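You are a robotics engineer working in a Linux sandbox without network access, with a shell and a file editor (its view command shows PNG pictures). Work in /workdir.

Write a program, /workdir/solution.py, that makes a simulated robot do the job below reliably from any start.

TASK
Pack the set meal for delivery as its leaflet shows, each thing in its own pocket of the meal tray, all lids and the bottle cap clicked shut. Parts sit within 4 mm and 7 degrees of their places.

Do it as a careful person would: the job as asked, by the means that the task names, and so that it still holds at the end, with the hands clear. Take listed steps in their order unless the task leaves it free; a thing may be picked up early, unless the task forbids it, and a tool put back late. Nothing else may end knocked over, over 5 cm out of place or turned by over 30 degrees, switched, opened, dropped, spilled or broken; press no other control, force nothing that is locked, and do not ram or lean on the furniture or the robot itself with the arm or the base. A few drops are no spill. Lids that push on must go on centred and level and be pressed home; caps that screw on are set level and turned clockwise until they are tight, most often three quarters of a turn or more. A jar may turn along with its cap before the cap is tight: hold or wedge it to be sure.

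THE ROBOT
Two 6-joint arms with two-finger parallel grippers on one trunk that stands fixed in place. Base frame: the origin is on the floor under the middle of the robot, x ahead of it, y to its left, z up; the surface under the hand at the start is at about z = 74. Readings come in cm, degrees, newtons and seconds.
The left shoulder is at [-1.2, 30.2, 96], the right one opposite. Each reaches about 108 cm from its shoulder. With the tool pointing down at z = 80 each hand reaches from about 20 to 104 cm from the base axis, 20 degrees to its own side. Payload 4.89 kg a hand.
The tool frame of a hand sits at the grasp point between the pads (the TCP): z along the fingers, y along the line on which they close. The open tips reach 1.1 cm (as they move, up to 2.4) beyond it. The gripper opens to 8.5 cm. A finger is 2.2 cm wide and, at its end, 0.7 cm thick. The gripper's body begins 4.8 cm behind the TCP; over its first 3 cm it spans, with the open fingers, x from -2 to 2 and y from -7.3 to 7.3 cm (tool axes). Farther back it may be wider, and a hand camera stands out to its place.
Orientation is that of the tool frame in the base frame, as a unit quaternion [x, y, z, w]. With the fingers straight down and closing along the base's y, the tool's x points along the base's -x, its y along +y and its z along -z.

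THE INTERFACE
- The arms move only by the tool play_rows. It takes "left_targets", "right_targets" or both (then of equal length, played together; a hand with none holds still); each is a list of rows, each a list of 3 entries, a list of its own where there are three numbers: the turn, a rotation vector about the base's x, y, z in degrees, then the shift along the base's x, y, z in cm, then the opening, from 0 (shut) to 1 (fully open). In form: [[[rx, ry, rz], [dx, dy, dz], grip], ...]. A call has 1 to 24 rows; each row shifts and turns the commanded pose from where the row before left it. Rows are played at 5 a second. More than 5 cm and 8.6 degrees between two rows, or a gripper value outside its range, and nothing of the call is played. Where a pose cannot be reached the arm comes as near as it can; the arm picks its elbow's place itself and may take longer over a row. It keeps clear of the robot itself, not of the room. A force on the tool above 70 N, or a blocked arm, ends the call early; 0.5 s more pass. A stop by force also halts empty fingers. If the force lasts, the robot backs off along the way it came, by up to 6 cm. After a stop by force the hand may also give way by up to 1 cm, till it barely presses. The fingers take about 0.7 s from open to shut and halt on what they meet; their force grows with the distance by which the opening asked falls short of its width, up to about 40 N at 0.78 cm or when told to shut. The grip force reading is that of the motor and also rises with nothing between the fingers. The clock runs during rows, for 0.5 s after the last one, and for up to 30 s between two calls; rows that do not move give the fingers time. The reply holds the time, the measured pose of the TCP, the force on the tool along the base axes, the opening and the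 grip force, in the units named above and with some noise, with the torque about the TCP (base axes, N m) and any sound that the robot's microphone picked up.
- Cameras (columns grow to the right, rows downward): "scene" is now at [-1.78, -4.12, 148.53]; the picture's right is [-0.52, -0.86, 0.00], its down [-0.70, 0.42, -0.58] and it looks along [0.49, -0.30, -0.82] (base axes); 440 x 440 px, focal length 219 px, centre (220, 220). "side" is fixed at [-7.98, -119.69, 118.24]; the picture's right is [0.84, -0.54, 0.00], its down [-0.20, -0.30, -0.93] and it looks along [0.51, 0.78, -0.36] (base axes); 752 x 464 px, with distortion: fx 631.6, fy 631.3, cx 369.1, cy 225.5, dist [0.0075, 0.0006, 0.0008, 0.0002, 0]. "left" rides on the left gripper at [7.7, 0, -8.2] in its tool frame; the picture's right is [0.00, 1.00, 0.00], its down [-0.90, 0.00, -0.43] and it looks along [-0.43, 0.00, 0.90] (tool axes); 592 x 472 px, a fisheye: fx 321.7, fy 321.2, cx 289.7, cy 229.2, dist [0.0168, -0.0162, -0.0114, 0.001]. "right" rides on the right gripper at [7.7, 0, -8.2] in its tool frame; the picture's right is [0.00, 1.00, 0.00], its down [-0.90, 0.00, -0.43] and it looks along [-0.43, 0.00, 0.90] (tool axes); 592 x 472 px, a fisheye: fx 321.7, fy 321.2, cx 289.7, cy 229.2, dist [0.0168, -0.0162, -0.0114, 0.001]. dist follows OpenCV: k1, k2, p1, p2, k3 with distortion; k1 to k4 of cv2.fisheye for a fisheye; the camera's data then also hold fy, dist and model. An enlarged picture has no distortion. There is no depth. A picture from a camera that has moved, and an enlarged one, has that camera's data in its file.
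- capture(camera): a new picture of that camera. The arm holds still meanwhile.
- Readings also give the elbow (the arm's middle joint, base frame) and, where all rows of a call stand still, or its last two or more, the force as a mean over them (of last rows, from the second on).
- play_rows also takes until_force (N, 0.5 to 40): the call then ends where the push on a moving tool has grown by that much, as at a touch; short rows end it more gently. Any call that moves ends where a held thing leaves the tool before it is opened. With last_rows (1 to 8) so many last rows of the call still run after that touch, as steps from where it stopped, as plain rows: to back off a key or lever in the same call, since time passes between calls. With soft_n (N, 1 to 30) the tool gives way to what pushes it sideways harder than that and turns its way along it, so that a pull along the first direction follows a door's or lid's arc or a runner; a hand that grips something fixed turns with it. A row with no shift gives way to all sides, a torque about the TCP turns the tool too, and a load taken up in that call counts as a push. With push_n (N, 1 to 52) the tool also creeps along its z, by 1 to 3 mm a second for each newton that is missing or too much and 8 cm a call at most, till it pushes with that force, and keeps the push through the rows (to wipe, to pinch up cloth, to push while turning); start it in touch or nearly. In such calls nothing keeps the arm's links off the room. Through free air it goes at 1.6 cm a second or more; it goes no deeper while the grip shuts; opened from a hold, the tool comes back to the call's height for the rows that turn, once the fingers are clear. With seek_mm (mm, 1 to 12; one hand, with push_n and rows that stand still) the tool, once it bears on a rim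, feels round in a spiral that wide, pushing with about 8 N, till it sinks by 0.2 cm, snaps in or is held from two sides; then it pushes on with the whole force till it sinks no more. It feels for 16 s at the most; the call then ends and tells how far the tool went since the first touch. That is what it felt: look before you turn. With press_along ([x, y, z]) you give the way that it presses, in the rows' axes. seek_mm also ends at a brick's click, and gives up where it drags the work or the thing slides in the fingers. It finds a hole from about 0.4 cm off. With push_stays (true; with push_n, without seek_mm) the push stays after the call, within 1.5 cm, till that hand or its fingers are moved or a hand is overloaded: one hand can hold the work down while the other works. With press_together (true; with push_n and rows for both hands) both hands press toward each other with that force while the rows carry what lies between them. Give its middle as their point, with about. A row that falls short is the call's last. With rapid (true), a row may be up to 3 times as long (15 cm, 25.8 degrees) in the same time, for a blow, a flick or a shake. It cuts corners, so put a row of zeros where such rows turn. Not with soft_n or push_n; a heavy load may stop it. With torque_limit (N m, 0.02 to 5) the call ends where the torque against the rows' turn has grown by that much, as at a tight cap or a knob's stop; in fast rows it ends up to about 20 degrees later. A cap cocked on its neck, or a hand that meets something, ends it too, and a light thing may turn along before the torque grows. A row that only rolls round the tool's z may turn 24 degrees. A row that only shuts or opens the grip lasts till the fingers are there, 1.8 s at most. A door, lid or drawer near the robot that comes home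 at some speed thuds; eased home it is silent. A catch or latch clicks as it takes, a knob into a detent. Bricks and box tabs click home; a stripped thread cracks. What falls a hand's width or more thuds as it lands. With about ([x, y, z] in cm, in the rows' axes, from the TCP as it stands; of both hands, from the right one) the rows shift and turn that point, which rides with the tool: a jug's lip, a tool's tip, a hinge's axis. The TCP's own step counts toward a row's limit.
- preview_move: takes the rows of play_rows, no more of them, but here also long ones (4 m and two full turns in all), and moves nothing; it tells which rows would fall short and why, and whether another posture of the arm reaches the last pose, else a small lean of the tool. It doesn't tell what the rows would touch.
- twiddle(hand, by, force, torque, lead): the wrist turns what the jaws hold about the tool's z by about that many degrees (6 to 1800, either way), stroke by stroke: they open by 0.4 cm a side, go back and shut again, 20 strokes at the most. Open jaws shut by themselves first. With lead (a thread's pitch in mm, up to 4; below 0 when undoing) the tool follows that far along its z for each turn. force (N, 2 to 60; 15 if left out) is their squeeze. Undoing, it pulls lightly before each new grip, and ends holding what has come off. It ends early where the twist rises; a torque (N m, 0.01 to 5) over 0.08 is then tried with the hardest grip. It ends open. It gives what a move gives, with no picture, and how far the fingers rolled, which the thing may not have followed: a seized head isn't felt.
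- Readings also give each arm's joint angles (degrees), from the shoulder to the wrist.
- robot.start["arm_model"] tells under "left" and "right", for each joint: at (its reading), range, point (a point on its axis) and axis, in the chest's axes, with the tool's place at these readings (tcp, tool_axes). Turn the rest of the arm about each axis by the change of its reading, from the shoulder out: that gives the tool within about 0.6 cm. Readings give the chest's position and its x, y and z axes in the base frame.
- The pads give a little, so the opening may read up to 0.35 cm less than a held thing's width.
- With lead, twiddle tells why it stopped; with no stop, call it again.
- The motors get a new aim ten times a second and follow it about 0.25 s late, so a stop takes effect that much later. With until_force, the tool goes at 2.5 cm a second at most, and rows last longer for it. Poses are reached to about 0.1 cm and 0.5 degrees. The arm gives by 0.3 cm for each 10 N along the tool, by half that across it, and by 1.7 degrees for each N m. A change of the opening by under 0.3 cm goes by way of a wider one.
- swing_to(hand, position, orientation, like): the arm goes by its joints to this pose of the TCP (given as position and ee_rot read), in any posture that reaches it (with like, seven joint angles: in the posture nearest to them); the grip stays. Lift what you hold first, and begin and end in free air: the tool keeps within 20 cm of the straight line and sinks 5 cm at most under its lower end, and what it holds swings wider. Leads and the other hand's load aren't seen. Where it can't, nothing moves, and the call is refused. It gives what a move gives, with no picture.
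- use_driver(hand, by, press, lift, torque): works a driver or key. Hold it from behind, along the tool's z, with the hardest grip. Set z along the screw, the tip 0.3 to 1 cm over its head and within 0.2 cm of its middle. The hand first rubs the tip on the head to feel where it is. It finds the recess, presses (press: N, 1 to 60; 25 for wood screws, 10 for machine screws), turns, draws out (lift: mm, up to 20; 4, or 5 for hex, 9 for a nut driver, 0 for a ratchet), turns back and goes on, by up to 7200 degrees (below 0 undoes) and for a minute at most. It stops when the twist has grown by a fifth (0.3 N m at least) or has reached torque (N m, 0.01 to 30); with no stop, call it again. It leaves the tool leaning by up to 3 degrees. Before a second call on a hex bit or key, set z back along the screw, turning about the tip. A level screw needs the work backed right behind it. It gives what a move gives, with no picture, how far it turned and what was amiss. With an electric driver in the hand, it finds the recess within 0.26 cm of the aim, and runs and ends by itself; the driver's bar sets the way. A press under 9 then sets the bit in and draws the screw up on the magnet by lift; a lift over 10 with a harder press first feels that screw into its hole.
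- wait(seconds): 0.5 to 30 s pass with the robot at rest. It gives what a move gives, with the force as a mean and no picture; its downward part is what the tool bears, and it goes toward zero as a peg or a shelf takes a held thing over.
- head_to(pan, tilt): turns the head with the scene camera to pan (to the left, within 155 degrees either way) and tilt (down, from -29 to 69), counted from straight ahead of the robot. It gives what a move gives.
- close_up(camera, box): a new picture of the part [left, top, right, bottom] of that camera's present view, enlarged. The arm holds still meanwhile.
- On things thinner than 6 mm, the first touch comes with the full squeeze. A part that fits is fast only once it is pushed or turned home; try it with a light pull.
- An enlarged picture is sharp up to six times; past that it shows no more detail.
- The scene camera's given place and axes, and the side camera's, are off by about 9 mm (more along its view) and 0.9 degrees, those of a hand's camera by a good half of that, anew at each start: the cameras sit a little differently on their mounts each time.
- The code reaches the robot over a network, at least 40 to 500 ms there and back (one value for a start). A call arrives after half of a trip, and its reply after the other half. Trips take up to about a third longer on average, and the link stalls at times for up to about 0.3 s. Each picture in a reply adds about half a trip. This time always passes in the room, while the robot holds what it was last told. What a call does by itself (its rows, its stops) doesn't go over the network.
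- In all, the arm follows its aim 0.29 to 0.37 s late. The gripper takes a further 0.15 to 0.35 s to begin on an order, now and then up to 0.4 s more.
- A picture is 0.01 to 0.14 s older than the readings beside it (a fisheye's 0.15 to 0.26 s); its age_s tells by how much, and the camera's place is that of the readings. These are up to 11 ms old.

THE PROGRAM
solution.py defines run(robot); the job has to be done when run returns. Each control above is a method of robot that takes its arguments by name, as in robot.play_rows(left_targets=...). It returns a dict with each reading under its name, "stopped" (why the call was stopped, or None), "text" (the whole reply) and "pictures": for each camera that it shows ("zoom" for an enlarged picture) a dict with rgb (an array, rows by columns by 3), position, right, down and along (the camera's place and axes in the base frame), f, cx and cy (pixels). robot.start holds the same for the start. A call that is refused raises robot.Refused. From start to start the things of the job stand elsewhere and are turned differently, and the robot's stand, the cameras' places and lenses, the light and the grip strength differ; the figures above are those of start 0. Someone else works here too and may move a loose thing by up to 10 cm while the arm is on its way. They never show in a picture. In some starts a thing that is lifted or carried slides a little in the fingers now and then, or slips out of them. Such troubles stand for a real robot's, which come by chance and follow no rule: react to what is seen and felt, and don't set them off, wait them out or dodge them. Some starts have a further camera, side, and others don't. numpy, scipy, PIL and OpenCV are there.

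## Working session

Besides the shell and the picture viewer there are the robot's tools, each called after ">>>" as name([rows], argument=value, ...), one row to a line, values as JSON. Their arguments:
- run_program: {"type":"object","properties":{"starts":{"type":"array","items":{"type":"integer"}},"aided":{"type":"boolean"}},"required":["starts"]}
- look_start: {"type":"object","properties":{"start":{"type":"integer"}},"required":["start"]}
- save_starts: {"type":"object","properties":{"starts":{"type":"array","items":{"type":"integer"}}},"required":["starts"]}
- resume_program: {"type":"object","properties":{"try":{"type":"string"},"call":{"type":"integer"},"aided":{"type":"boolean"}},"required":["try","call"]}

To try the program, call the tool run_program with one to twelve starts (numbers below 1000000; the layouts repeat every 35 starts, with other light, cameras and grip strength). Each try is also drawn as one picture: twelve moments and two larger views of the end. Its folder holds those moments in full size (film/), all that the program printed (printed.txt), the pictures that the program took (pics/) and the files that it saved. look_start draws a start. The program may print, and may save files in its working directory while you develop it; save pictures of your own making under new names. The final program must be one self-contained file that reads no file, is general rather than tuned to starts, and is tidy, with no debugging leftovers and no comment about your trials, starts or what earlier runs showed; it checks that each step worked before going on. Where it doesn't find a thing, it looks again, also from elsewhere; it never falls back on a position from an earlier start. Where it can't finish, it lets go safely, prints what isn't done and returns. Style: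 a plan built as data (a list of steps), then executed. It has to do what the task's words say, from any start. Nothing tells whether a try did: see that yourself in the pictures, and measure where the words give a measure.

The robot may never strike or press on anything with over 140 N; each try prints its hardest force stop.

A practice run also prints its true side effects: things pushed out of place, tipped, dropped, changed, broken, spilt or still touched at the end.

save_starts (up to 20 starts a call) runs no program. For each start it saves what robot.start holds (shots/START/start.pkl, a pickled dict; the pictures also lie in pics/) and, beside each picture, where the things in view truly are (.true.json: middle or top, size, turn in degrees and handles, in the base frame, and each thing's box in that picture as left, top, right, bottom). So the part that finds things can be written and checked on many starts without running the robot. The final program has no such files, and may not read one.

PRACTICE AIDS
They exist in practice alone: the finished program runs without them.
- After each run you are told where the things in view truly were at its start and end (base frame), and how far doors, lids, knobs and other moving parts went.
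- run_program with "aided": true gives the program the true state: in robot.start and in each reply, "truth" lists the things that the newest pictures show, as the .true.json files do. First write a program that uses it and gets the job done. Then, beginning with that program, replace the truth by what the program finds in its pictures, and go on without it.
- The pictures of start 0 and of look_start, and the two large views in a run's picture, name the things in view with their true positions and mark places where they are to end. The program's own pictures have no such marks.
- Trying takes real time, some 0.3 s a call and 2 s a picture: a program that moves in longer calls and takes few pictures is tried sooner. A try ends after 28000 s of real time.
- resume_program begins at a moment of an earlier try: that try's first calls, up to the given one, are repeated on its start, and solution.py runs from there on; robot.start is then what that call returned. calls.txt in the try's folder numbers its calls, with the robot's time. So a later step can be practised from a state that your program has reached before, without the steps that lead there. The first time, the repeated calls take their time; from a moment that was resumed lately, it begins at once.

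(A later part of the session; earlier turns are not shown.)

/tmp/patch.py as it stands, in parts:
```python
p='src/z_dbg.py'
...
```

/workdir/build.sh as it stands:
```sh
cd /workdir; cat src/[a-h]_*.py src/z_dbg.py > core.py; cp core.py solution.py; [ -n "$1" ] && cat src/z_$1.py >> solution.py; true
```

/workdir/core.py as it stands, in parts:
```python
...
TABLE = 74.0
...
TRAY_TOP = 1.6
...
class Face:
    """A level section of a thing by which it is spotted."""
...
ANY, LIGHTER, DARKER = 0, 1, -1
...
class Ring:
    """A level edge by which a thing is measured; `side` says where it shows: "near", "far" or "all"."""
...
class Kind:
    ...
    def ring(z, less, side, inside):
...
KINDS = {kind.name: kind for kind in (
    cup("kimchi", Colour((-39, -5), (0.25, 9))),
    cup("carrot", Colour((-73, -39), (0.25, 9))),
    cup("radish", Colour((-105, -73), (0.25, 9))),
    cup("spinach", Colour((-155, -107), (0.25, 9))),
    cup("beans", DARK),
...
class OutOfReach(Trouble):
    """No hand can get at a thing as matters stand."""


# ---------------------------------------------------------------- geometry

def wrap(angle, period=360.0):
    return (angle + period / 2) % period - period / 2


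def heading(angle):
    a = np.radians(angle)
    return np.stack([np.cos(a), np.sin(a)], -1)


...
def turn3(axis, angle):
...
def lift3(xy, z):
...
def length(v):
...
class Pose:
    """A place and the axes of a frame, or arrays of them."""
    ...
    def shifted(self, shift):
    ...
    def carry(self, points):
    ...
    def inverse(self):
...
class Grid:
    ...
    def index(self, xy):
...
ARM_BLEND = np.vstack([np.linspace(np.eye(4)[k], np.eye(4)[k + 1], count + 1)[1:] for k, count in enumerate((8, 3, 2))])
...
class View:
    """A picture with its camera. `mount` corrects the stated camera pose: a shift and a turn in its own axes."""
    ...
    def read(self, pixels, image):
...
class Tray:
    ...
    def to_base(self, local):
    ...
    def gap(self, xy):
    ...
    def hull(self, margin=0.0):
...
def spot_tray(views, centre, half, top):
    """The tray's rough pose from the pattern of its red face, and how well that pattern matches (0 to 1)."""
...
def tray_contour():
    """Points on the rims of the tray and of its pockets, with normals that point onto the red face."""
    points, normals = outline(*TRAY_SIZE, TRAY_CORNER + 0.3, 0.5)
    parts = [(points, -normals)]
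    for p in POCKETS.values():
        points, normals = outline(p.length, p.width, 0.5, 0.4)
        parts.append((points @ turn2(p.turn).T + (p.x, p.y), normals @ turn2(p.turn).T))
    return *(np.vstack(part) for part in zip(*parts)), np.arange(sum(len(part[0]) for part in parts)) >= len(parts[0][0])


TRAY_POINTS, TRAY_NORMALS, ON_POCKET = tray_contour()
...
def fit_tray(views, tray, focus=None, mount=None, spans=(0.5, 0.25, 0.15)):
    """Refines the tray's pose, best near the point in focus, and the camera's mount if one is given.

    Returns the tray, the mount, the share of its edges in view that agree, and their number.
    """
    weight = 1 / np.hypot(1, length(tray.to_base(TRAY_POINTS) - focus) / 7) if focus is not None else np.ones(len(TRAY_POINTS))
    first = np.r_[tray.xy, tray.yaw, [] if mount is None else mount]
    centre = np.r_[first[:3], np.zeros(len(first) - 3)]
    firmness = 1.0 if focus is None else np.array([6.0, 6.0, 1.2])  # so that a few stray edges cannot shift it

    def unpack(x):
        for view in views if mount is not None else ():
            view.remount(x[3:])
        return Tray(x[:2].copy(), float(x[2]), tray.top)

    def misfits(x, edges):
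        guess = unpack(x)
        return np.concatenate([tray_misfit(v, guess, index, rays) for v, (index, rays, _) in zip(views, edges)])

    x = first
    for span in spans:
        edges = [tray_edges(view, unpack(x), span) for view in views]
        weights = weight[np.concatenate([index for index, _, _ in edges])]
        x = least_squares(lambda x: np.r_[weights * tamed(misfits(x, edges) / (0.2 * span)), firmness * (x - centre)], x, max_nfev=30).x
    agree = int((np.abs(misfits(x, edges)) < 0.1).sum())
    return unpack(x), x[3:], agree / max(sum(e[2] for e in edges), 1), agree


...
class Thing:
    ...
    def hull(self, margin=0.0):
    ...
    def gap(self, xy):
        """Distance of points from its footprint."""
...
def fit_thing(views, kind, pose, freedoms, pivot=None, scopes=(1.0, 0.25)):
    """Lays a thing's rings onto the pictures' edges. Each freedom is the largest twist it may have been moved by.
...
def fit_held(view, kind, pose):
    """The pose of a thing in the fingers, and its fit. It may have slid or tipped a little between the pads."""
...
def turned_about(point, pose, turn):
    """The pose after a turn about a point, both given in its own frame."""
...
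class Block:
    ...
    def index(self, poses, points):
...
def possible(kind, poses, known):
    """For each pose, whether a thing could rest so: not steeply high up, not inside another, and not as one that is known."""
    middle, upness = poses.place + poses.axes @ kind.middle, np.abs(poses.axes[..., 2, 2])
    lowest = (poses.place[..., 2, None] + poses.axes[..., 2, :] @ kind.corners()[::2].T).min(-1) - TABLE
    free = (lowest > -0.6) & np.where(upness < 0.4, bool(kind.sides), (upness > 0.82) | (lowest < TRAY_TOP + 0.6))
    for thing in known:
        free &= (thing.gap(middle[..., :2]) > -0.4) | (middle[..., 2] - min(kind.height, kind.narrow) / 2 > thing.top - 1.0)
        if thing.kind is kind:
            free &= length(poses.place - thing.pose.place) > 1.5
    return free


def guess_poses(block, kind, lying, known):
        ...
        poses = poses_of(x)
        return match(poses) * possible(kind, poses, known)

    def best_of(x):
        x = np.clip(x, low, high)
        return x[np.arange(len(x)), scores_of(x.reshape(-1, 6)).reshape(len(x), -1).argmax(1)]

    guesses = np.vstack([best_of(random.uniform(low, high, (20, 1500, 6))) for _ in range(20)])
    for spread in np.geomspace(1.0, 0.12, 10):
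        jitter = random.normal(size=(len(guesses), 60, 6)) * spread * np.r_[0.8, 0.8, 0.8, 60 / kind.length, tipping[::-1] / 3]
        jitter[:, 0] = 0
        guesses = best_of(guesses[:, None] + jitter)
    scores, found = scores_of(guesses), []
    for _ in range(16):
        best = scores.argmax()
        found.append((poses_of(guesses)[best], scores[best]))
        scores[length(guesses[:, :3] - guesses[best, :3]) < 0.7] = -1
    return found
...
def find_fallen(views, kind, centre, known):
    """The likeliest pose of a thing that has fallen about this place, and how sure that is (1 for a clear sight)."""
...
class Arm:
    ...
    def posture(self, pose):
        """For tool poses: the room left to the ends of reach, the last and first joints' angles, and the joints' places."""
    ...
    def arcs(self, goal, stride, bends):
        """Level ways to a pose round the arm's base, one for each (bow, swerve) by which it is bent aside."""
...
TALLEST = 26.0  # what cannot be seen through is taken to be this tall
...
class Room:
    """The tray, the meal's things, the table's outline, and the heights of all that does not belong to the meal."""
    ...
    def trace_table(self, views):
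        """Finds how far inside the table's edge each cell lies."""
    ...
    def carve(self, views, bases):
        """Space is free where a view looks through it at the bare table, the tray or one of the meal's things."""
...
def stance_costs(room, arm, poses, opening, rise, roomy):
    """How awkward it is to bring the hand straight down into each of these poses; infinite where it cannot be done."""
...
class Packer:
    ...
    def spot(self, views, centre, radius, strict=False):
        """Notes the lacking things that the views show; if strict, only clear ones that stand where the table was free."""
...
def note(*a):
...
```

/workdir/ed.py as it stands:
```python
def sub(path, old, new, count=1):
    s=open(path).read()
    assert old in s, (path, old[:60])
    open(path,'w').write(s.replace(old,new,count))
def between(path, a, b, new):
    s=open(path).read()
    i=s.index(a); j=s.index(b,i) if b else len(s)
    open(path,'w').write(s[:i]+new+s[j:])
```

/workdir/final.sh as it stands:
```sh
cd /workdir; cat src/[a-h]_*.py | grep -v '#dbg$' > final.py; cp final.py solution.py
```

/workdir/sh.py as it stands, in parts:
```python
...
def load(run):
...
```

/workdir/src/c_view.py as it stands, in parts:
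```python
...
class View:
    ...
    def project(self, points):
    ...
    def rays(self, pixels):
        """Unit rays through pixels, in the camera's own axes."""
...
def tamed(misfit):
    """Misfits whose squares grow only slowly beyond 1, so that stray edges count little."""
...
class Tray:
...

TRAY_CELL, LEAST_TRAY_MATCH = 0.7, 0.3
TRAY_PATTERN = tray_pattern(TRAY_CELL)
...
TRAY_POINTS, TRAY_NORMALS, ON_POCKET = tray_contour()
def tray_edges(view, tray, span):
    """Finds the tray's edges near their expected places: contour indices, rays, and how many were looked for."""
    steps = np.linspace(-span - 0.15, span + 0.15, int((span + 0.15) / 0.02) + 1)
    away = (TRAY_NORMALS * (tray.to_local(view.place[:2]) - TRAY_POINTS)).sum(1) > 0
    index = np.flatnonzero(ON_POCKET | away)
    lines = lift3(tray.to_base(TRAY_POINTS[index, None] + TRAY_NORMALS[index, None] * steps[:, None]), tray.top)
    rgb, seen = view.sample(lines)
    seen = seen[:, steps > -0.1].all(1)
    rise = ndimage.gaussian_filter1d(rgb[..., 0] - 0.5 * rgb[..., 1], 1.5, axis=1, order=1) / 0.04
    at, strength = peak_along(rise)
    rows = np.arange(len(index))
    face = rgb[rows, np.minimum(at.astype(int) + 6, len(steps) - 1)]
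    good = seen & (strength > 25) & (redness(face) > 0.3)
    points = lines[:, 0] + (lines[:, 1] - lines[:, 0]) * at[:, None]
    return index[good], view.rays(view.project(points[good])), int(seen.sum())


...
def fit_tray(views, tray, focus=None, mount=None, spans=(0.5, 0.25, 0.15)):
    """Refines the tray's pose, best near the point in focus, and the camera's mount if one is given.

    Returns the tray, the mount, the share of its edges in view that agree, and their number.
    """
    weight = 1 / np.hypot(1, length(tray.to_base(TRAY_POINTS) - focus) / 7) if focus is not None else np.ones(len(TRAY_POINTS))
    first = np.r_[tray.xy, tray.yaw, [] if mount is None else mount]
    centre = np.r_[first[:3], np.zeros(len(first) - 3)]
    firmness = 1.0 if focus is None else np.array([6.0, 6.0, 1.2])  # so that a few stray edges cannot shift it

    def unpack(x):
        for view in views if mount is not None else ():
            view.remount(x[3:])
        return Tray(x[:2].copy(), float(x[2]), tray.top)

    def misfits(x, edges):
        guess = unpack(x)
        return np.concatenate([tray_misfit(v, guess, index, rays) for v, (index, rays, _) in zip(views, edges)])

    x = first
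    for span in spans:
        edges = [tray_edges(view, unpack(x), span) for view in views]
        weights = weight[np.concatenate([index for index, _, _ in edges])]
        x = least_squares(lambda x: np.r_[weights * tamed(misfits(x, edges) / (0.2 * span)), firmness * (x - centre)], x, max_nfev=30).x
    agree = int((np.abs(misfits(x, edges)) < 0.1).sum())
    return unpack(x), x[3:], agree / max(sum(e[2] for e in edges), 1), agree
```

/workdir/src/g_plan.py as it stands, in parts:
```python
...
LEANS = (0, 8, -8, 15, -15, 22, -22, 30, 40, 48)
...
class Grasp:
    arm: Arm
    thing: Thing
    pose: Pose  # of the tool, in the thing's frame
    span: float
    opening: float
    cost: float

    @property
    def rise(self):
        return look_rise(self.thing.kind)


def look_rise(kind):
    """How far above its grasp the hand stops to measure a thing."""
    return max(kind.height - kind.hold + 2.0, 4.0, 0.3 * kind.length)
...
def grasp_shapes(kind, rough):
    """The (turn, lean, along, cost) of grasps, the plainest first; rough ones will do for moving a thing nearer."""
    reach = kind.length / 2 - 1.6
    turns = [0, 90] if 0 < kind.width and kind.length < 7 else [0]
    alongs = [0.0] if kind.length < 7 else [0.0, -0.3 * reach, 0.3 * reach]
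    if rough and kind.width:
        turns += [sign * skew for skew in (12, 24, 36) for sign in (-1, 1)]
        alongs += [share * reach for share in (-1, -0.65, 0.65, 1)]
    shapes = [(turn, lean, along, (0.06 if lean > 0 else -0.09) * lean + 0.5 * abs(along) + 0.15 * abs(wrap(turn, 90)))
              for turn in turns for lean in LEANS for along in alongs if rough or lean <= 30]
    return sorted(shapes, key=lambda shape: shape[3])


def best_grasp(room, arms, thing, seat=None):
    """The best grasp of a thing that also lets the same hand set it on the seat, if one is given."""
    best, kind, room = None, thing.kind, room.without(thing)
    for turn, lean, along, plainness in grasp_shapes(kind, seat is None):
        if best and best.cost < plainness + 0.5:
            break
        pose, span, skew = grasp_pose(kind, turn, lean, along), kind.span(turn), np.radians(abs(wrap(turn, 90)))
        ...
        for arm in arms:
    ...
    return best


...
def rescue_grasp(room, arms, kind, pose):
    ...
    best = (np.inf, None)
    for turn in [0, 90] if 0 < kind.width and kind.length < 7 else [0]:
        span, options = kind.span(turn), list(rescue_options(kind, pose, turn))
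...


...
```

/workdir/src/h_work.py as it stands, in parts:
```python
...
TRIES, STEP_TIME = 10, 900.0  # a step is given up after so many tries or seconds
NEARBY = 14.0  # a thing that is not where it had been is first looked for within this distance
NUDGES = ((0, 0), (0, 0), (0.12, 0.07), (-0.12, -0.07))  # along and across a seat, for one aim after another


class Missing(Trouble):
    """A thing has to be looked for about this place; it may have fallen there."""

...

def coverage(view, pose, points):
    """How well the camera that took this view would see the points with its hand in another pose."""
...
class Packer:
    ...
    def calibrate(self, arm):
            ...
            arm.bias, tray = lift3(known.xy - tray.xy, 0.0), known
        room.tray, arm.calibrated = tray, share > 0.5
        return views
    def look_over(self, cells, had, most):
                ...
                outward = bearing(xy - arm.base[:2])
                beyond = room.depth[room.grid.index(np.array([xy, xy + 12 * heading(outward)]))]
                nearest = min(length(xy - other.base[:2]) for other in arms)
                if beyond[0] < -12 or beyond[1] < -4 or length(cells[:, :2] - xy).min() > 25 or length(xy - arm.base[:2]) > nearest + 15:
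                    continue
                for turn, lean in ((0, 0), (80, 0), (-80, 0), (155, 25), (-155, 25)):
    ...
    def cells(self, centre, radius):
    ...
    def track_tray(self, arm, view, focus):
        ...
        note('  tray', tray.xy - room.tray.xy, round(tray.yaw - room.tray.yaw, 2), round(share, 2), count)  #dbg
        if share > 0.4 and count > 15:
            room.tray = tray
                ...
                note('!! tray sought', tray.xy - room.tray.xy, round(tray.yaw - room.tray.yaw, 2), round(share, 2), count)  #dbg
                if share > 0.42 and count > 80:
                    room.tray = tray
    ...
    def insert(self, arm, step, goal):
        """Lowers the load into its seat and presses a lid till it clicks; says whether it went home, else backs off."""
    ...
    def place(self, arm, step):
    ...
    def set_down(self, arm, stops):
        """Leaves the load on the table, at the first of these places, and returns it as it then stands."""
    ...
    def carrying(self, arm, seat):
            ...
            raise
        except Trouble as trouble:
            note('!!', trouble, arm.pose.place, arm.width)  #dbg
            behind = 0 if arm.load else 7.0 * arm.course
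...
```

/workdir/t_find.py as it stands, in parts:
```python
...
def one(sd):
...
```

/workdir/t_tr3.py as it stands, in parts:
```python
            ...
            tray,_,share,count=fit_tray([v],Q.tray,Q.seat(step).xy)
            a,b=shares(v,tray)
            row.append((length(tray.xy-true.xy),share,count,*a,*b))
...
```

```bash
cd /workdir; python - <<'E'
from ed import *
sub('src/c_view.py','''    """Finds the tray's edges near their expected places: contour indices, rays, and how many were looked for."""''','''    """Finds the tray's edges near their expected places: their indices in the contour, their rays, and the indices in view."""''')
sub('src/c_view.py','''view.rays(view.project(points[good])), int(seen.sum())''','''view.rays(view.project(points[good])), index[seen]''')
sub('src/c_view.py','''    Returns the tray, the mount, the share of its edges in view that agree, and their number.
''','''    Returns the tray, the mount, the share of edges that agree (in the worse of its two directions), and their number.
''')
between('src/c_view.py','''        weights = weight[np.concatenate''',None,'''        found, in_view = (np.concatenate([part[k] for part in edges]) for k in (0, 2))
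        x = least_squares(lambda x: np.r_[weight[found] * tamed(misfits(x, edges) / (0.2 * span)), firmness * (x - centre)],
                          x, max_nfev=30).x
    agree = found[np.abs(misfits(x, edges)) < 0.1]
    shares = (TRAY_NORMALS[agree] ** 2).sum(0) / np.maximum((TRAY_NORMALS[in_view] ** 2).sum(0), 1)
    return unpack(x), x[3:], shares.min(), len(agree)
''')
sub('src/h_work.py','if share > 0.4 and count > 15:','if share > 0.27 and count > 15:')
sub('src/h_work.py','if share > 0.42 and count > 80:','if share > 0.36 and count > 80:')
sub('src/h_work.py','tray, share > 0.5','tray, share > 0.45')
sub('src/g_plan.py','''    shapes = [(turn, lean, along, (0.06 if lean > 0 else -0.09) * lean + 0.5 * abs(along) + 0.15 * abs(wrap(turn, 90)))
''','''    shapes = [(turn, lean, along, (0.06 if lean > 0 else -0.09) * lean + 0.5 * abs(along) + min(0.15 * abs(turn), 5.4) - 3 * (turn == 90))
''')
E
python - <<'E'
import sys; sys.path.insert(0,'/workdir')
from ed import *
between('/workdir/src/g_plan.py','''    reach = kind.length / 2 - 1.6''','''

def best_grasp''','''    reach = kind.length / 2 - 1.6
    turns = {0: 0.0, 90: 2.5} if kind.stubby else {0: 0.0}
    alongs = [0.0] if kind.length < 7 else [0.0, -0.3 * reach, 0.3 * reach]
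    if rough and kind.width:
        turns |= {sign * skew: 0.15 * skew for skew in (12, 24, 36) for sign in (-1, 1)}
        alongs += [share * reach for share in (-1, -0.65, 0.65, 1)]
    shapes = [(turn, lean, along, cost + (0.06 if lean > 0 else -0.09) * lean + 0.5 * abs(along))
              for turn, cost in turns.items() for lean in LEANS for along in alongs if rough or lean <= 30]
    return sorted(shapes, key=lambda shape: shape[3])
''')
sub('/workdir/src/g_plan.py','for turn in [0, 90] if 0 < kind.width and kind.length < 7 else [0]:','for turn in (0, 90) if kind.stubby else (0,):')
sub('/workdir/src/a_head.py','''    @property
    def middle(self):''','''    @property
    def stubby(self):
        """Whether it is a box that also fits between the fingers lengthwise."""
        return 0 < self.width and self.length < 7

    @property
    def middle(self):''')
E
cd /workdir; sh build.sh; python lint.py; sed -i 's/a,b=shares(v,tray)/a,b=(1,1),(1,1)/' t_tr3.py; OPENBLAS_NUM_THREADS=1 python t_tr3.py; cat > /tmp/q.py <<'E'
import pickle,numpy as np
np.set_printoptions(precision=2,suppress=True,linewidth=170)
O=pickle.load(open('/tmp/tr3.pkl','rb')); A=np.array([o[3] for o in O]).reshape(-1,7); first=np.tile([1,0,0,0,0],len(O))>0
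bad=A[:,0]>0.45
print(np.percentile(A[first,1],[0,1,2,5,10,50]), np.percentile(A[first,2],[0,1,2,5,10,50]))
for th in (0.2,0.25,0.27,0.3,0.35):
    ok=(A[:,1]>th)&(A[:,2]>15); print(th,'false alarms',(first&~ok).sum(),'missed',(bad&ok).sum())
ok=(A[:,1]>0.27)&(A[:,2]>15)
for j in np.flatnonzero(bad&ok): print(O[j//5][:3],j%5,A[j,:3])
E
python /tmp/q.py; grep -h "tray sought" runs/0[12]*/log.txt | tail -20
```

```text
undefined set()
unused []
273
[0.35 0.36 0.37 0.51 0.61 0.81] [ 40.    43.72  45.    60.6   77.2  152.  ]
0.2 false alarms 0 missed 5
0.25 false alarms 0 missed 3
0.27 false alarms 0 missed 3
0.3 false alarms 0 missed 2
0.35 false alarms 0 missed 2
('020_start77', 78, 'cutlery') 1 [ 0.89  0.6  70.  ]
('024_start191', 65, 'tub lid') 1 [  0.78   0.27 182.  ]
('024_start194', 81, 'cutlery') 1 [ 0.81  0.57 39.  ]
!! tray sought [ 0.05 -0.04] -0.08 0.5 0.3 237
!! tray sought [ 0.05 -0.07] -0.26 0.41 0.22 172
!! tray sought [ 0.06 -0.09] -0.08 0.51 0.29 226
!! tray sought [-0.04  0.05] -0.09 0.43 0.18 141
!! tray sought [-0.02  0.04] -0.02 0.5 0.3 233
!! tray sought [-0.   -0.04] -0.22 0.42 0.2 158
!! tray sought [ 0.03 -0.04] -0.11 0.51 0.3 232
!! tray sought [-0.04  0.02] -0.0 0.42 0.19 153
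!! tray sought [0.01 0.03] -0.01 0.5 0.29 226
!! tray sought [-0.02 -0.02] -0.09 0.41 0.19 153
!! tray sought [ 0.04 -0.01] -0.05 0.51 0.29 226
!! tray sought [-0.04  0.04] 0.11 0.8 143
!! tray sought [-0.08  0.04] 0.01 0.81 146
!! tray sought [-0.12  0.04] 0.1 0.81 146
!! tray sought [-0.01  0.02] 0.05 0.81 141
!! tray sought [-0.09  0.08] 0.01 0.8 145
!! tray sought [2.87 2.73] 2.36 0.64 621
!! tray sought [2.86 3.02] 2.62 0.65 629
!! tray sought [ 3.32 -1.01] 1.71 0.59 597
!! tray sought [1.25 1.29] 1.37 0.59 600
```

```bash
cd /workdir; python - <<'E'
from ed import *
sub('src/c_view.py','TRAY_CELL, LEAST_TRAY_MATCH = 0.7, 0.3','TRAY_CELL, LEAST_TRAY_MATCH, LEAST_AGREEMENT = 0.7, 0.3, 0.28')
sub('src/h_work.py','if share > 0.27 and count > 15:','if share > LEAST_AGREEMENT and count > 15:')
sub('src/h_work.py','if share > 0.36 and count > 80:','if share > LEAST_AGREEMENT and count > 80:')
sub('src/h_work.py','tray, share > 0.45','tray, share > 1.5 * LEAST_AGREEMENT')
sub('src/a_head.py','''    """No hand can get at a thing as matters stand."""
''','''    """No hand can get at a thing as matters stand."""


class Missing(Trouble):
    """A thing has to be looked for about this place; it may have fallen there."""

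    def __init__(self, reason, kind, xy, fallen=False):
        super().__init__(reason)
        self.kind, self.xy, self.fallen = kind, xy, fallen


MISHAPS = (Trouble, ValueError, IndexError, cv2.error)  # the last three come of pictures that show too little
''')
between('src/h_work.py','class Missing(Trouble):','def coverage','')
sub('src/h_work.py','''        except Trouble as trouble:
            note('!!', trouble, arm.pose''','''        except MISHAPS as trouble:
            note('!!', trouble, arm.pose''')
sub('src/h_work.py','''            except Trouble as trouble:
                print(f"{step}''','''            except MISHAPS as trouble:
                print(f"{step}''')
sub('src/h_work.py','''    except Trouble as trouble:
        print(f"Stopped''','''    except MISHAPS as trouble:
        print(f"Stopped''')
E
sh final.sh; wc final.py; awk 'length>120{c++} length>130{d++} END{print c,d}' final.py; awk 'length>120{print NR": "$0}' final.py; cat lint.py
```

```text
  2135  12764 105434 final.py
47 7
132:     rings = (Ring(3.8, 5.17, inside=LIGHTER), Ring(3.79, 4.855, inside=DARKER), Ring(3.25, 4.99, side="near", inside=LIGHTER),
150:     return Kind(name, long, wide, 1.0, 0.15, (0.0, 1.0), (Face(1.0, long, wide, smoky, 0.8, 0.0),), rings, count, 0.8, True)
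177:          (Ring(4.83, 1.09), Ring(3.95, 1.13, side="near", inside=LIGHTER), Ring(3.45, 2.41), Ring(0.0, 2.42, side="near")),
180:          (Ring(4.41, 5.05, 2.15, 0.3, "far"), Ring(0.2, 5.03, 1.99, 0.3, "near")), sides=(Face(2.25, 5.15, 4.45, TEAL, 0.7, out=1.1),)),
370:     boxes = [((-3.8, -4.3, -9.0), (3.8, 4.3, -7.0)), ((-2.0, -2.5, -7.0), (2.0, 2.5, -5.5)), ((-0.7, -2.5, -5.5), (0.7, 2.5, -4.8))]
608:     return *(np.vstack(part) for part in zip(*parts)), np.arange(sum(len(part[0]) for part in parts)) >= len(parts[0][0])
615:     """Finds the tray's edges near their expected places: their indices in the contour, their rays, and the indices in view."""
640:     weight = 1 / np.hypot(1, length(tray.to_base(TRAY_POINTS) - focus) / 7) if focus is not None else np.ones(len(TRAY_POINTS))
658:         x = least_squares(lambda x: np.r_[weight[found] * tamed(misfits(x, edges) / (0.2 * span)), firmness * (x - centre)],
739:         colours, edges = np.zeros((grid.size, grid.size, 4), np.float32), np.zeros((grid.size, grid.size, 2), np.float32)
802:         clear = all(other.gap(thing.hull(-0.3)[:, :2]).min() > 0 and thing.gap(other.xy) > 0 for other in standing + chosen)
810:     """A thing's rings as one view should show them: their points, pixels, outward normals in the picture, and shading."""
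818:                 points, normals = np.vstack([points, np.sign(fan) * (ring.length / 2, ring.width / 2)]), np.vstack([normals, fan])
822:             keep = facing > 0.12 if ring.side == "near" else above & (facing < (0.05 * ring.bulge if ring.side == "far" else 1))
832:         self.view, self.points, self.pixels, self.across, self.shading = view, points[seen], pixels[seen], across[seen], shading[seen]
919:     circles = pose.carry(lift3(np.multiply.outer((0.14, 0.41), kind.length * heading(np.arange(0, 360, 15))), kind.height))
920:     facing = [view for view in views if (view.place - pose.place) @ pose.axes[:, 2] > 0.25 * length(view.place - pose.place)]
944:     slid, better = fit_thing([view], kind, slid, [0.5 * ahead, 0.3 * aside, 0.5 * down, 1.5 * tip] + turn, pivot, scopes=())
969:         self.colours, self.seen = np.array([layer.colours for layer in layers]), np.array([layer.seen for layer in layers])
994:                 blob = coloured[self.index(poses, core)].mean(1) - 0.5 * face.apart * coloured[self.index(poses, halo)].mean(1)
1001:     """For each pose, whether a thing could rest so: not steeply high up, not inside another, and not as one that is known."""
1006:         free &= (thing.gap(middle[..., :2]) > -0.4) | (middle[..., 2] - min(kind.height, kind.narrow) / 2 > thing.top - 1.0)
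1036:         jitter = random.normal(size=(len(guesses), 60, 6)) * spread * np.r_[0.8, 0.8, 0.8, 60 / kind.length, tipping[::-1] / 3]
1048:     """Lays a thing's rings onto the edges in all views, letting it shift and lean any way; returns its pose and its fit."""
1065:         guesses += [(turned_about(kind.middle, pose, turn), match) for pose, match in lying for turn in turn3("y", range(0, 360, 45))]
1145:         """For tool poses: the room left to the ends of reach, the last and first joints' angles, and the joints' places."""
1170:         return np.concatenate([points, ARM_BLEND @ self.posture(poses)[3]], -2), np.r_[radii, np.full(len(ARM_BLEND), 6.0)]
1218:         """Plays (turn, shift) rows with the present grip, as far as the arm reaches; returns what stopped them, or None."""
1318:         heights = heights * (ndimage.binary_dilation(heights > 3, iterations=2) | ndimage.binary_opening(heights, np.ones((4, 4))))
1371:             distance = np.minimum(distance, np.where((aside > 0) & (above > 0), np.hypot(aside, above), np.maximum(aside, above)))
1499:     """How to draw a flat thing over the table till it can be gripped: an arm, its pose on the thing's top, and the shift."""
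1512:             costs = sum(stance_costs(room, arm, [pose.shifted(step) for pose in presses], 0.0, 2.5, 0.9) for step in way[::2])
1539:                 yield stand, tool, 0.02 * abs(lean) + 0.03 * abs(tool.lean) + 4.8 * roll + 6 * (rise / kind.height + lowest ** 2)
1561:     lying = replace(kind, length=kind.height, width=kind.length, height=high, hold=0.2 * high, widest=(0.3 * high, 0.7 * high))
1581:     """Poses that lead over all that is on the way to the goal. A load goes slowly, over the table and as low as it can."""
1585:     ways = arm.arcs(goal, 2.0 if load else 3.5, min(far, 50) * np.array([(bow, swerve) for bow in bows for swerve in swerves]))
1587:         heights = np.maximum(*(end.place[2] - 0.7 * length(ways.place[..., :2] - end.place[:2]) for end in (start, goal)))
1678:             tray, score = max((spot_tray([view], np.array([60.0, 0.0]), 60, TABLE + TRAY_TOP) for view in views), key=lambda s: s[1])
1690:         for turn, rise, lean, back in ((0, 30, 0, 6), (-70, 14, 0, 2), (-120, 26, 0, 2), (120, 26, 12, 2), (70, 14, -10, 2)):
1710:                 if beyond[0] < -12 or beyond[1] < -4 or length(cells[:, :2] - xy).min() > 25 or length(xy - arm.base[:2]) > nearest + 15:
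1739:         """Notes the lacking things that the views show; if strict, only clear ones that stand where the table was free."""
1846:         """Grips a thing; returns False if it stands elsewhere than believed, so that the grasp has to be planned anew."""
1890:         """Measures the load and its seat in one picture; returns the tool's pose that seats it, or None to look anew."""
1995:         self.room.loose.append(self.set_down(arm, (stop for stop in stops if best_grasp(self.room, self.arms, stop, seat))))
2015:         """The pose of a thing that has fallen, or None. It is looked for about the place, then wherever it may have got to."""
2024:             standing, room.loose = [thing.xy for thing in room.loose if thing.kind is kind and thing not in known], known
2066:             if pose.axes[2, 2] > np.cos(np.radians(8)) and pose.place[2] < TABLE + 0.5 and room.tray.gap(pose.place[:2]) > 0:
"""kinematic fake robot replaying nothing: only checks that motion code runs"""
import ast,builtins,sys
src=open('core.py').read(); tree=ast.parse(src)
defined=set(dir(builtins))
for n in ast.walk(tree):
    if isinstance(n,(ast.FunctionDef,ast.ClassDef)): defined.add(n.name)
    elif isinstance(n,ast.Name) and isinstance(n.ctx,ast.Store): defined.add(n.id)
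    elif isinstance(n,ast.arg): defined.add(n.arg)
    elif isinstance(n,ast.alias): defined.add(n.asname or n.name)
    elif isinstance(n,ast.ExceptHandler) and n.name: defined.add(n.name)
used={n.id for n in ast.walk(tree) if isinstance(n,ast.Name) and isinstance(n.ctx,ast.Load)}
attrs={n.attr for n in ast.walk(tree) if isinstance(n,ast.Attribute)}
print('undefined',used-defined)
top=[n.name for n in ast.walk(tree) if isinstance(n,(ast.FunctionDef,ast.ClassDef))]+[t.id for n in tree.body if isinstance(n,ast.Assign) for x in n.targets for t in ast.walk(x) if isinstance(t,ast.Name)]
print('unused',[t for t in top if t not in used|attrs and not t.startswith('__')])Traceback (most recent call last):
  File "<stdin>", line 6, in <module>
  File "/workdir/ed.py", line 3, in sub
    assert old in s, (path, old[:60])
           ^^^^^^^^
AssertionError: ('src/a_head.py', '    """No hand can get at a thing as matters stand."""\n')
```

```bash
cd /workdir; grep -n "class OutOfReach" src/*.py; cp -r src old/src_024; cp final.py old/final_before_wrap.py; cat > /tmp/tidy.py <<'E'
import sys,glob; sys.path.insert(0,'/workdir')
def rep(old,new):
    hits=[p for p in glob.glob('/workdir/src/[a-h]_*.py') if old in open(p).read()]
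    assert len(hits)==1 and open(hits[0]).read().count(old)==1,(old[:70],hits)
    s=open(hits[0]).read(); open(hits[0],'w').write(s.replace(old,new))
E
python - <<'E'
import sys; sys.path.insert(0,'/tmp')
from tidy import rep
from ed import between
between('src/h_work.py','class Missing(Trouble):','def coverage','')
rep('''    """No hand can get at a thing as matters stand."""
''','''    """No hand can get at a thing as matters stand."""


class Missing(Trouble):
    """A thing has to be looked for about this place; it may have fallen there."""

    def __init__(self, reason, kind, xy, fallen=False):
        super().__init__(reason)
        self.kind, self.xy, self.fallen = kind, xy, fallen


MISHAPS = (Trouble, ValueError, IndexError, cv2.error)  # the last three come of pictures that show too little
''')
rep('''        except Trouble as trouble:
            note('!!', trouble, arm.pose''','''        except MISHAPS as trouble:
            note('!!', trouble, arm.pose''')
rep('''            except Trouble as trouble:
                print(f"{step}''','''            except MISHAPS as trouble:
                print(f"{step}''')
rep('''    except Trouble as trouble:
        print(f"Stopped''','''    except MISHAPS as trouble:
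        print(f"Stopped''')

rep('''    rings = (Ring(3.8, 5.17, inside=LIGHTER), Ring(3.79, 4.855, inside=DARKER), Ring(3.25, 4.99, side="near", inside=LIGHTER),
             Ring(0.15, 4.4, side="near"))''','''    rings = (Ring(3.8, 5.17, inside=LIGHTER), Ring(3.79, 4.855, inside=DARKER),
             Ring(3.25, 4.99, side="near", inside=LIGHTER), Ring(0.15, 4.4, side="near"))''')
rep('''    return Kind(name, long, wide, 1.0, 0.15, (0.0, 1.0), (Face(1.0, long, wide, smoky, 0.8, 0.0),), rings, count, 0.8, True)''',
'''    return Kind(name, long, wide, 1.0, 0.15, (0.0, 1.0), (Face(1.0, long, wide, smoky, 0.8, 0.0),), rings,
                count=count, sink=0.8, see_through=True)''')
rep('''         (Ring(4.83, 1.09), Ring(3.95, 1.13, side="near", inside=LIGHTER), Ring(3.45, 2.41), Ring(0.0, 2.42, side="near")),''',
'''         (Ring(4.83, 1.09), Ring(3.95, 1.13, side="near", inside=LIGHTER),
          Ring(3.45, 2.41), Ring(0.0, 2.42, side="near")),''')
rep('''0.3, "near")), sides=(Face(2.25''','''0.3, "near")),
         sides=(Face(2.25''')
rep('''    boxes = [((-3.8, -4.3, -9.0), (3.8, 4.3, -7.0)), ((-2.0, -2.5, -7.0), (2.0, 2.5, -5.5)), ((-0.7, -2.5, -5.5), (0.7, 2.5, -4.8))]''',
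'''    boxes = [((-3.8, -4.3, -9.0), (3.8, 4.3, -7.0)),
             ((-2.0, -2.5, -7.0), (2.0, 2.5, -5.5)),
             ((-0.7, -2.5, -5.5), (0.7, 2.5, -4.8))]''')
rep('''    """Points on the rims of the tray and of its pockets, with normals that point onto the red face."""''','''    """Points on the rims of the tray and of its pockets, normals that point onto the red face, and which is which."""''')
rep('''    return *(np.vstack(part) for part in zip(*parts)), np.arange(sum(len(part[0]) for part in parts)) >= len(parts[0][0])''',
'''    points, normals = (np.vstack(part) for part in zip(*parts))
    return points, normals, np.arange(len(points)) >= len(parts[0][0])''')
rep('''"""Finds the tray's edges near their expected places: their indices in the contour, their rays, and the indices in view."""''','''"""Finds the tray's edges near their expected places: their contour indices, their rays, and all indices in view."""''')
rep('''    weight = 1 / np.hypot(1, length(tray.to_base(TRAY_POINTS) - focus) / 7) if focus is not None else np.ones(len(TRAY_POINTS))
''','''    off_focus = np.zeros(len(TRAY_POINTS)) if focus is None else length(tray.to_base(TRAY_POINTS) - focus)
    weight = 1 / np.hypot(1, off_focus / 7)
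''')
rep('''    x = first
    for span in spans:''','''    def costs(x, edges, weights, span):
        return np.r_[weights * tamed(misfits(x, edges) / (0.2 * span)), firmness * (x - centre)]

    x = first
    for span in spans:''')
rep('''        x = least_squares(lambda x: np.r_[weight[found] * tamed(misfits(x, edges) / (0.2 * span)), firmness * (x - centre)],
                          x, max_nfev=30).x''','''        x = least_squares(costs, x, max_nfev=30, args=(edges, weight[found], span)).x''')
rep('''        colours, edges = np.zeros((grid.size, grid.size, 4), np.float32), np.zeros((grid.size, grid.size, 2), np.float32)''',
'''        colours, edges = (np.zeros((grid.size, grid.size, depth), np.float32) for depth in (4, 2))''')
rep('''        clear = all(other.gap(thing.hull(-0.3)[:, :2]).min() > 0 and thing.gap(other.xy) > 0 for other in standing + chosen)''',
'''        rim = thing.hull(-0.3)[:, :2]
        clear = all(other.gap(rim).min() > 0 and thing.gap(other.xy) > 0 for other in standing + chosen)''')
rep('''"""A thing's rings as one view should show them: their points, pixels, outward normals in the picture, and shading."""''','''"""A thing's rings as one view should show them: points, pixels, outward normals in the picture, and shading."""''')
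rep('''                points, normals = np.vstack([points, np.sign(fan) * (ring.length / 2, ring.width / 2)]), np.vstack([normals, fan])''',
'''                points = np.vstack([points, np.sign(fan) * (ring.length / 2, ring.width / 2)])
                normals = np.vstack([normals, fan])''')
rep('''            keep = facing > 0.12 if ring.side == "near" else above & (facing < (0.05 * ring.bulge if ring.side == "far" else 1))''',
'''            keep = {"near": facing > 0.12, "far": above & (facing < 0.05 * ring.bulge), "all": above & (facing < 1)}
            keep = keep[ring.side]''')
rep('''        self.view, self.points, self.pixels, self.across, self.shading = view, points[seen], pixels[seen], across[seen], shading[seen]''',
'''        self.view = view
        self.points, self.pixels, self.across, self.shading = points[seen], pixels[seen], across[seen], shading[seen]''')
rep('''    circles = pose.carry(lift3(np.multiply.outer((0.14, 0.41), kind.length * heading(np.arange(0, 360, 15))), kind.height))
    facing = [view for view in views if (view.place - pose.place) @ pose.axes[:, 2] > 0.25 * length(view.place - pose.place)]
''','''    circles = np.multiply.outer((0.14, 0.41), kind.length * heading(np.arange(0, 360, 15)))
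    circles = pose.carry(lift3(circles, kind.height))
    eyes = [pose.inverse().carry(view.place) for view in views]
    facing = [view for view, eye in zip(views, eyes) if eye[2] > 0.25 * length(eye)]
''')
rep('''    slid, better = fit_thing([view], kind, slid, [0.5 * ahead, 0.3 * aside, 0.5 * down, 1.5 * tip] + turn, pivot, scopes=())''',
'''    all_ways = [0.5 * ahead, 0.3 * aside, 0.5 * down, 1.5 * tip] + turn
    slid, better = fit_thing([view], kind, slid, all_ways, pivot, scopes=())''')
rep('''        self.colours, self.seen = np.array([layer.colours for layer in layers]), np.array([layer.seen for layer in layers])''',
'''        self.colours = np.array([layer.colours for layer in layers])
        self.seen = np.array([layer.seen for layer in layers])''')
rep('''                blob = coloured[self.index(poses, core)].mean(1) - 0.5 * face.apart * coloured[self.index(poses, halo)].mean(1)
                score *= crisp if kind.see_through else crisp ** face.crisp * np.maximum(blob, 0.03) ** (1 - face.crisp)''',
'''                inner, outer = (coloured[self.index(poses, points)].mean(1) for points in (core, halo))
                blob = np.maximum(inner - 0.5 * face.apart * outer, 0.03)
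                score *= crisp if kind.see_through else crisp ** face.crisp * blob ** (1 - face.crisp)''')
rep('''"""For each pose, whether a thing could rest so: not steeply high up, not inside another, and not as one that is known."""''','''"""For each pose, whether a thing could rest so: not steeply high up, not inside another, not as a known one."""''')
rep('''    for thing in known:
        free &= (thing.gap(middle[..., :2]) > -0.4) | (middle[..., 2] - min(kind.height, kind.narrow) / 2 > thing.top - 1.0)''',
'''    underside = middle[..., 2] - min(kind.height, kind.narrow) / 2
    for thing in known:
        free &= (thing.gap(middle[..., :2]) > -0.4) | (underside > thing.top - 1.0)''')
rep('''    for spread in np.geomspace(1.0, 0.12, 10):
        jitter = random.normal(size=(len(guesses), 60, 6)) * spread * np.r_[0.8, 0.8, 0.8, 60 / kind.length, tipping[::-1] / 3]''',
'''    scale = np.r_[0.8, 0.8, 0.8, 60 / kind.length, tipping[::-1] / 3]
    for spread in np.geomspace(1.0, 0.12, 10):
        jitter = random.normal(size=(len(guesses), 60, 6)) * spread * scale''')
rep('''"""Lays a thing's rings onto the edges in all views, letting it shift and lean any way; returns its pose and its fit."""''','''"""Lays a thing's rings onto the edges in all views, letting it shift and lean any way; returns pose and fit."""''')
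rep('''        guesses += [(turned_about(kind.middle, pose, turn), match) for pose, match in lying for turn in turn3("y", range(0, 360, 45))]''',
'''        guesses += [(turned_about(kind.middle, pose, turn), match)
                    for pose, match in lying for turn in turn3("y", range(0, 360, 45))]''')
rep('''"""For tool poses: the room left to the ends of reach, the last and first joints' angles, and the joints' places."""''','''"""For tool poses: the reach to spare, the last and the first joint's angles, and the joints' places."""''')
rep('''        return np.concatenate([points, ARM_BLEND @ self.posture(poses)[3]], -2), np.r_[radii, np.full(len(ARM_BLEND), 6.0)]''',
'''        balls = ARM_BLEND @ self.posture(poses)[3]
        return np.concatenate([points, balls], -2), np.r_[radii, np.full(len(ARM_BLEND), 6.0)]''')
rep('''"""Plays (turn, shift) rows with the present grip, as far as the arm reaches; returns what stopped them, or None."""''','''"""Plays (turn, shift) rows with the present grip, as far as the arm reaches; returns what stopped them."""''')
rep('''        heights = heights * (ndimage.binary_dilation(heights > 3, iterations=2) | ndimage.binary_opening(heights, np.ones((4, 4))))
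        solid = (np.arange(TALLEST + 14)[:, None, None] <= heights) & (heights > 0)''',
'''        real = ndimage.binary_dilation(heights > 3, iterations=2) | ndimage.binary_opening(heights, np.ones((4, 4)))
        solid = (np.arange(TALLEST + 14)[:, None, None] <= heights) & (heights > 0) & real''')
rep('''            distance = np.minimum(distance, np.where((aside > 0) & (above > 0), np.hypot(aside, above), np.maximum(aside, above)))''',
'''            gap = np.where((aside > 0) & (above > 0), np.hypot(aside, above), np.maximum(aside, above))
            distance = np.minimum(distance, gap)''')
rep('''"""How to draw a flat thing over the table till it can be gripped: an arm, its pose on the thing's top, and the shift."""''','''"""How to draw a flat thing over the table till it can be gripped: an arm, its pose on top, and the shift."""''')
rep('''            costs = sum(stance_costs(room, arm, [pose.shifted(step) for pose in presses], 0.0, 2.5, 0.9) for step in way[::2])''',
'''            costs = sum(stance_costs(room, arm, [pose.shifted(step) for pose in presses], 0.0, 2.5, 0.9)
                        for step in way[::2])''')
rep('''                yield stand, tool, 0.02 * abs(lean) + 0.03 * abs(tool.lean) + 4.8 * roll + 6 * (rise / kind.height + lowest ** 2)''',
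'''                slant = 0.02 * abs(lean) + 0.03 * abs(tool.lean) + 4.8 * roll
                yield stand, tool, slant + 6 * (rise / kind.height + lowest ** 2)''')
rep('''    lying = replace(kind, length=kind.height, width=kind.length, height=high, hold=0.2 * high, widest=(0.3 * high, 0.7 * high))''',
'''    lying = replace(kind, length=kind.height, width=kind.length, height=high,
                    hold=0.2 * high, widest=(0.3 * high, 0.7 * high))''')
rep('''"""Poses that lead over all that is on the way to the goal. A load goes slowly, over the table and as low as it can."""''','''"""Poses that lead over all that is on the way to the goal. A load goes slowly, low, and over the table."""''')
rep('''    ways = arm.arcs(goal, 2.0 if load else 3.5, min(far, 50) * np.array([(bow, swerve) for bow in bows for swerve in swerves]))
    if load:
        heights = np.maximum(*(end.place[2] - 0.7 * length(ways.place[..., :2] - end.place[:2]) for end in (start, goal)))''',
'''    ways = arm.arcs(goal, 2.0 if load else 3.5, min(far, 50) * np.array(list(product(bows, swerves))))
    if load:
        ramps = [end.place[2] - 0.7 * length(ways.place[..., :2] - end.place[:2]) for end in (start, goal)]
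        heights = np.maximum(*ramps)''')
rep('''            tray, score = max((spot_tray([view], np.array([60.0, 0.0]), 60, TABLE + TRAY_TOP) for view in views), key=lambda s: s[1])''',
'''            sights = [spot_tray([view], np.array([ARMS_LENGTH, 0.0]), ARMS_LENGTH, TABLE + TRAY_TOP) for view in views]
            tray, score = max(sights, key=lambda sight: sight[1])''')
rep('''NEARBY = 14.0 ''','''ARMS_LENGTH = 60.0  # the tray is looked for this far to each side, and twice as far ahead
NEARBY = 14.0 ''')
rep('''NUDGES = (''','''TRAY_VIEWS = ((0, 30, 0, 6), (-70, 14, 0, 2), (-120, 26, 0, 2), (120, 26, 12, 2), (70, 14, -10, 2))
NUDGES = (''')
rep('''in ((0, 30, 0, 6), (-70, 14, 0, 2), (-120, 26, 0, 2), (120, 26, 12, 2), (70, 14, -10, 2)):''','''in TRAY_VIEWS:''')
rep('''                beyond = room.depth[room.grid.index(np.array([xy, xy + 12 * heading(outward)]))]
                nearest = min(length(xy - other.base[:2]) for other in arms)
                if beyond[0] < -12 or beyond[1] < -4 or length(cells[:, :2] - xy).min() > 25 or length(xy - arm.base[:2]) > nearest + 15:
                    continue''','''                below, beyond = room.depth[room.grid.index(np.array([xy, xy + 12 * heading(outward)]))]
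                farther = length(xy - arm.base[:2]) - min(length(xy - other.base[:2]) for other in arms)
                if below < -12 or beyond < -4 or length(cells[:, :2] - xy).min() > 25 or farther > 15:
                    continue''')
rep('''"""Notes the lacking things that the views show; if strict, only clear ones that stand where the table was free."""''','''"""Notes the lacking things that the views show; if strict, only clear ones where the table was free."""''')
rep('''"""Grips a thing; returns False if it stands elsewhere than believed, so that the grasp has to be planned anew."""''','''"""Grips a thing; returns False if it stands elsewhere than believed, so that the grasp needs a new plan."""''')
rep('''"""Measures the load and its seat in one picture; returns the tool's pose that seats it, or None to look anew."""''','''"""Measures the load and its seat in one picture; returns the tool's pose that seats it, or None if unsure."""''')
rep('''        self.room.loose.append(self.set_down(arm, (stop for stop in stops if best_grasp(self.room, self.arms, stop, seat))))''',
'''        handy = (stop for stop in stops if best_grasp(self.room, self.arms, stop, seat))
        self.room.loose.append(self.set_down(arm, handy))''')
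rep('''"""The pose of a thing that has fallen, or None. It is looked for about the place, then wherever it may have got to."""''','''"""The pose of a fallen thing, or None. It is looked for about the place, then wherever it may have got to."""''')
rep('''            standing, room.loose = [thing.xy for thing in room.loose if thing.kind is kind and thing not in known], known''',
'''            standing = [thing.xy for thing in room.loose if thing.kind is kind and thing not in known]
            room.loose = known''')
rep('''            if pose.axes[2, 2] > np.cos(np.radians(8)) and pose.place[2] < TABLE + 0.5 and room.tray.gap(pose.place[:2]) > 0:''',
'''            on_table = pose.place[2] < TABLE + 0.5 and room.tray.gap(pose.place[:2]) > 0
            if on_table and pose.axes[2, 2] > np.cos(np.radians(8)):''')
E
sh final.sh; awk 'length>120{print NR": "$0}' final.py; sh build.sh; python lint.py; grep -n "TRAY_VIEWS\|ARMS_LENGTH =" -A0 final.py
```

```text
src/b_geom.py:7:class OutOfReach(Trouble):
undefined set()
unused []
1647:ARMS_LENGTH = 60.0  # the tray is looked for this far to each side, and twice as far ahead
--
1649:TRAY_VIEWS = ((0, 30, 0, 6), (-70, 14, 0, 2), (-120, 26, 0, 2), (120, 26, 12, 2), (70, 14, -10, 2))
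--
1723:        for turn, rise, lean, back in TRAY_VIEWS:
```

```bash
cd /workdir; python - <<'E'
import sys; sys.path.insert(0,'/tmp')
from tidy import rep
rep('''TRAY_VIEWS = ((0, 30, 0, 6), (-70, 14, 0, 2), (-120, 26, 0, 2), (120, 26, 12, 2), (70, 14, -10, 2))
''','''# The views of the tray that calibrate a camera: the hand's turn, height, lean and distance from the middle.
TRAY_VIEWS = ((0, 30, 0, 6), (-70, 14, 0, 2), (-120, 26, 0, 2), (120, 26, 12, 2), (70, 14, -10, 2))
''')
E
sh final.sh; cat > t_reg.py <<'E'
import sys,pickle,importlib.util,numpy as np,cv2
np.set_printoptions(precision=3,suppress=True,linewidth=200)
spec=importlib.util.spec_from_file_location('m',sys.argv[1]); m=importlib.util.module_from_spec(spec); sys.modules['m']=m; spec.loader.exec_module(m)
def mk(s,mount=None,cast=None):
    pic=dict(s['pic']); pic['rgb']=cv2.imdecode(s['jpg'],1)
    return m.View({'pictures':{s['hand']:pic}},s['hand'],m.Pose(s['place'],s['axes']),s['width'],s['mount'] if mount is None else mount,s['cast'] if cast is None else cast)
d=pickle.load(open('runs/024_start185/shots.pkl','rb')); r=d['room']
V=[mk(s,r['mounts'][s['hand']],r['casts'][s['hand']]) for s in d['shots'][:r['n']]]
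R=m.Room(m.Tray(r['tray'][0],r['tray'][1],75.6)); R.trace_table(V)
t=m.fit_tray(V[:5],R.tray,mount=np.zeros(6),spans=(1.2,0.8,0.5,0.25,0.15,0.15)); print(t[0].xy,t[1:])
P=m.Packer.__new__(m.Packer); P.room=R; P.spot(V,R.tray.xy,60); print([(t.kind.name,t.xy.tolist(),round(t.score,3)) for t in R.loose])
R.carve(V,[np.array([6,42]),np.array([6,-42])]); print(R.distances.sum())
for i,s in enumerate(d['shots']):
    for tg in s['tags']:
        if tg[0]=='held' and i%3==0: p,sc=m.fit_held(mk(s),m.KINDS[tg[1]],m.Pose(*tg[2])); print(i,p.place,round(sc,3))
        if tg[0]=='fallen' and i<90: p,sc=m.find_fallen([mk(x) for x in d['shots'][i-4:i+1]],m.KINDS[tg[1]],tg[3],R.loose[:4]); print(i,p.place,p.axes[2],round(sc,3))
d=pickle.load(open('runs/023_start143/shots.pkl','rb'))
for i,s in enumerate(d['shots']):
    for tg in s['tags']:
        if tg[0]=='fallen' and tg[1]=='cap' and i%2: p,sc=m.find_fallen([mk(x) for x in d['shots'][i-4:i+1]],m.KINDS[tg[1]],tg[3],[]); print(i,p.place,p.axes[2],round(sc,3))
E
export OPENBLAS_NUM_THREADS=1; python t_reg.py old/final_before_wrap.py > /tmp/r0.txt 2>&1 & python t_reg.py final.py > /tmp/r1.txt 2>&1; wait; diff /tmp/r0.txt /tmp/r1.txt && echo SAME; wc -l /tmp/r1.txt; head -c 500 /tmp/r1.txt; tail -3 /tmp/r1.txt; sh build.sh
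```

```text
SAME
20 /tmp/r1.txt
[65.4    7.184] (array([ 0.419,  0.059,  1.028, -0.003, -0.073, -0.103]), np.float64(0.77198298468425), 2945)
[('cutlery', [97.89752468567079, -3.5677459059997343], 0.924), ('spinach', [54.89752468567079, 50.432254094000264], 0.906), ('omelette', [89.89752468567079, -27.817745905999736], 0.89), ('carrot', [36.89752468567079, 15.932254094000266], 0.888), ('radish', [39.89752468567079, 7.182254094000266], 0.875), ('kimchi', [61.89752468567079, 42.682254094000264], 0.868), ('rice', [105.3975246856796 [81.535 14.615 78.73 ] 0.624
105 [81.253 14.832 78.57 ] 0.584
95 [ 30.509 -50.447  74.816] [0.116 0.992 0.041] 1.536
```

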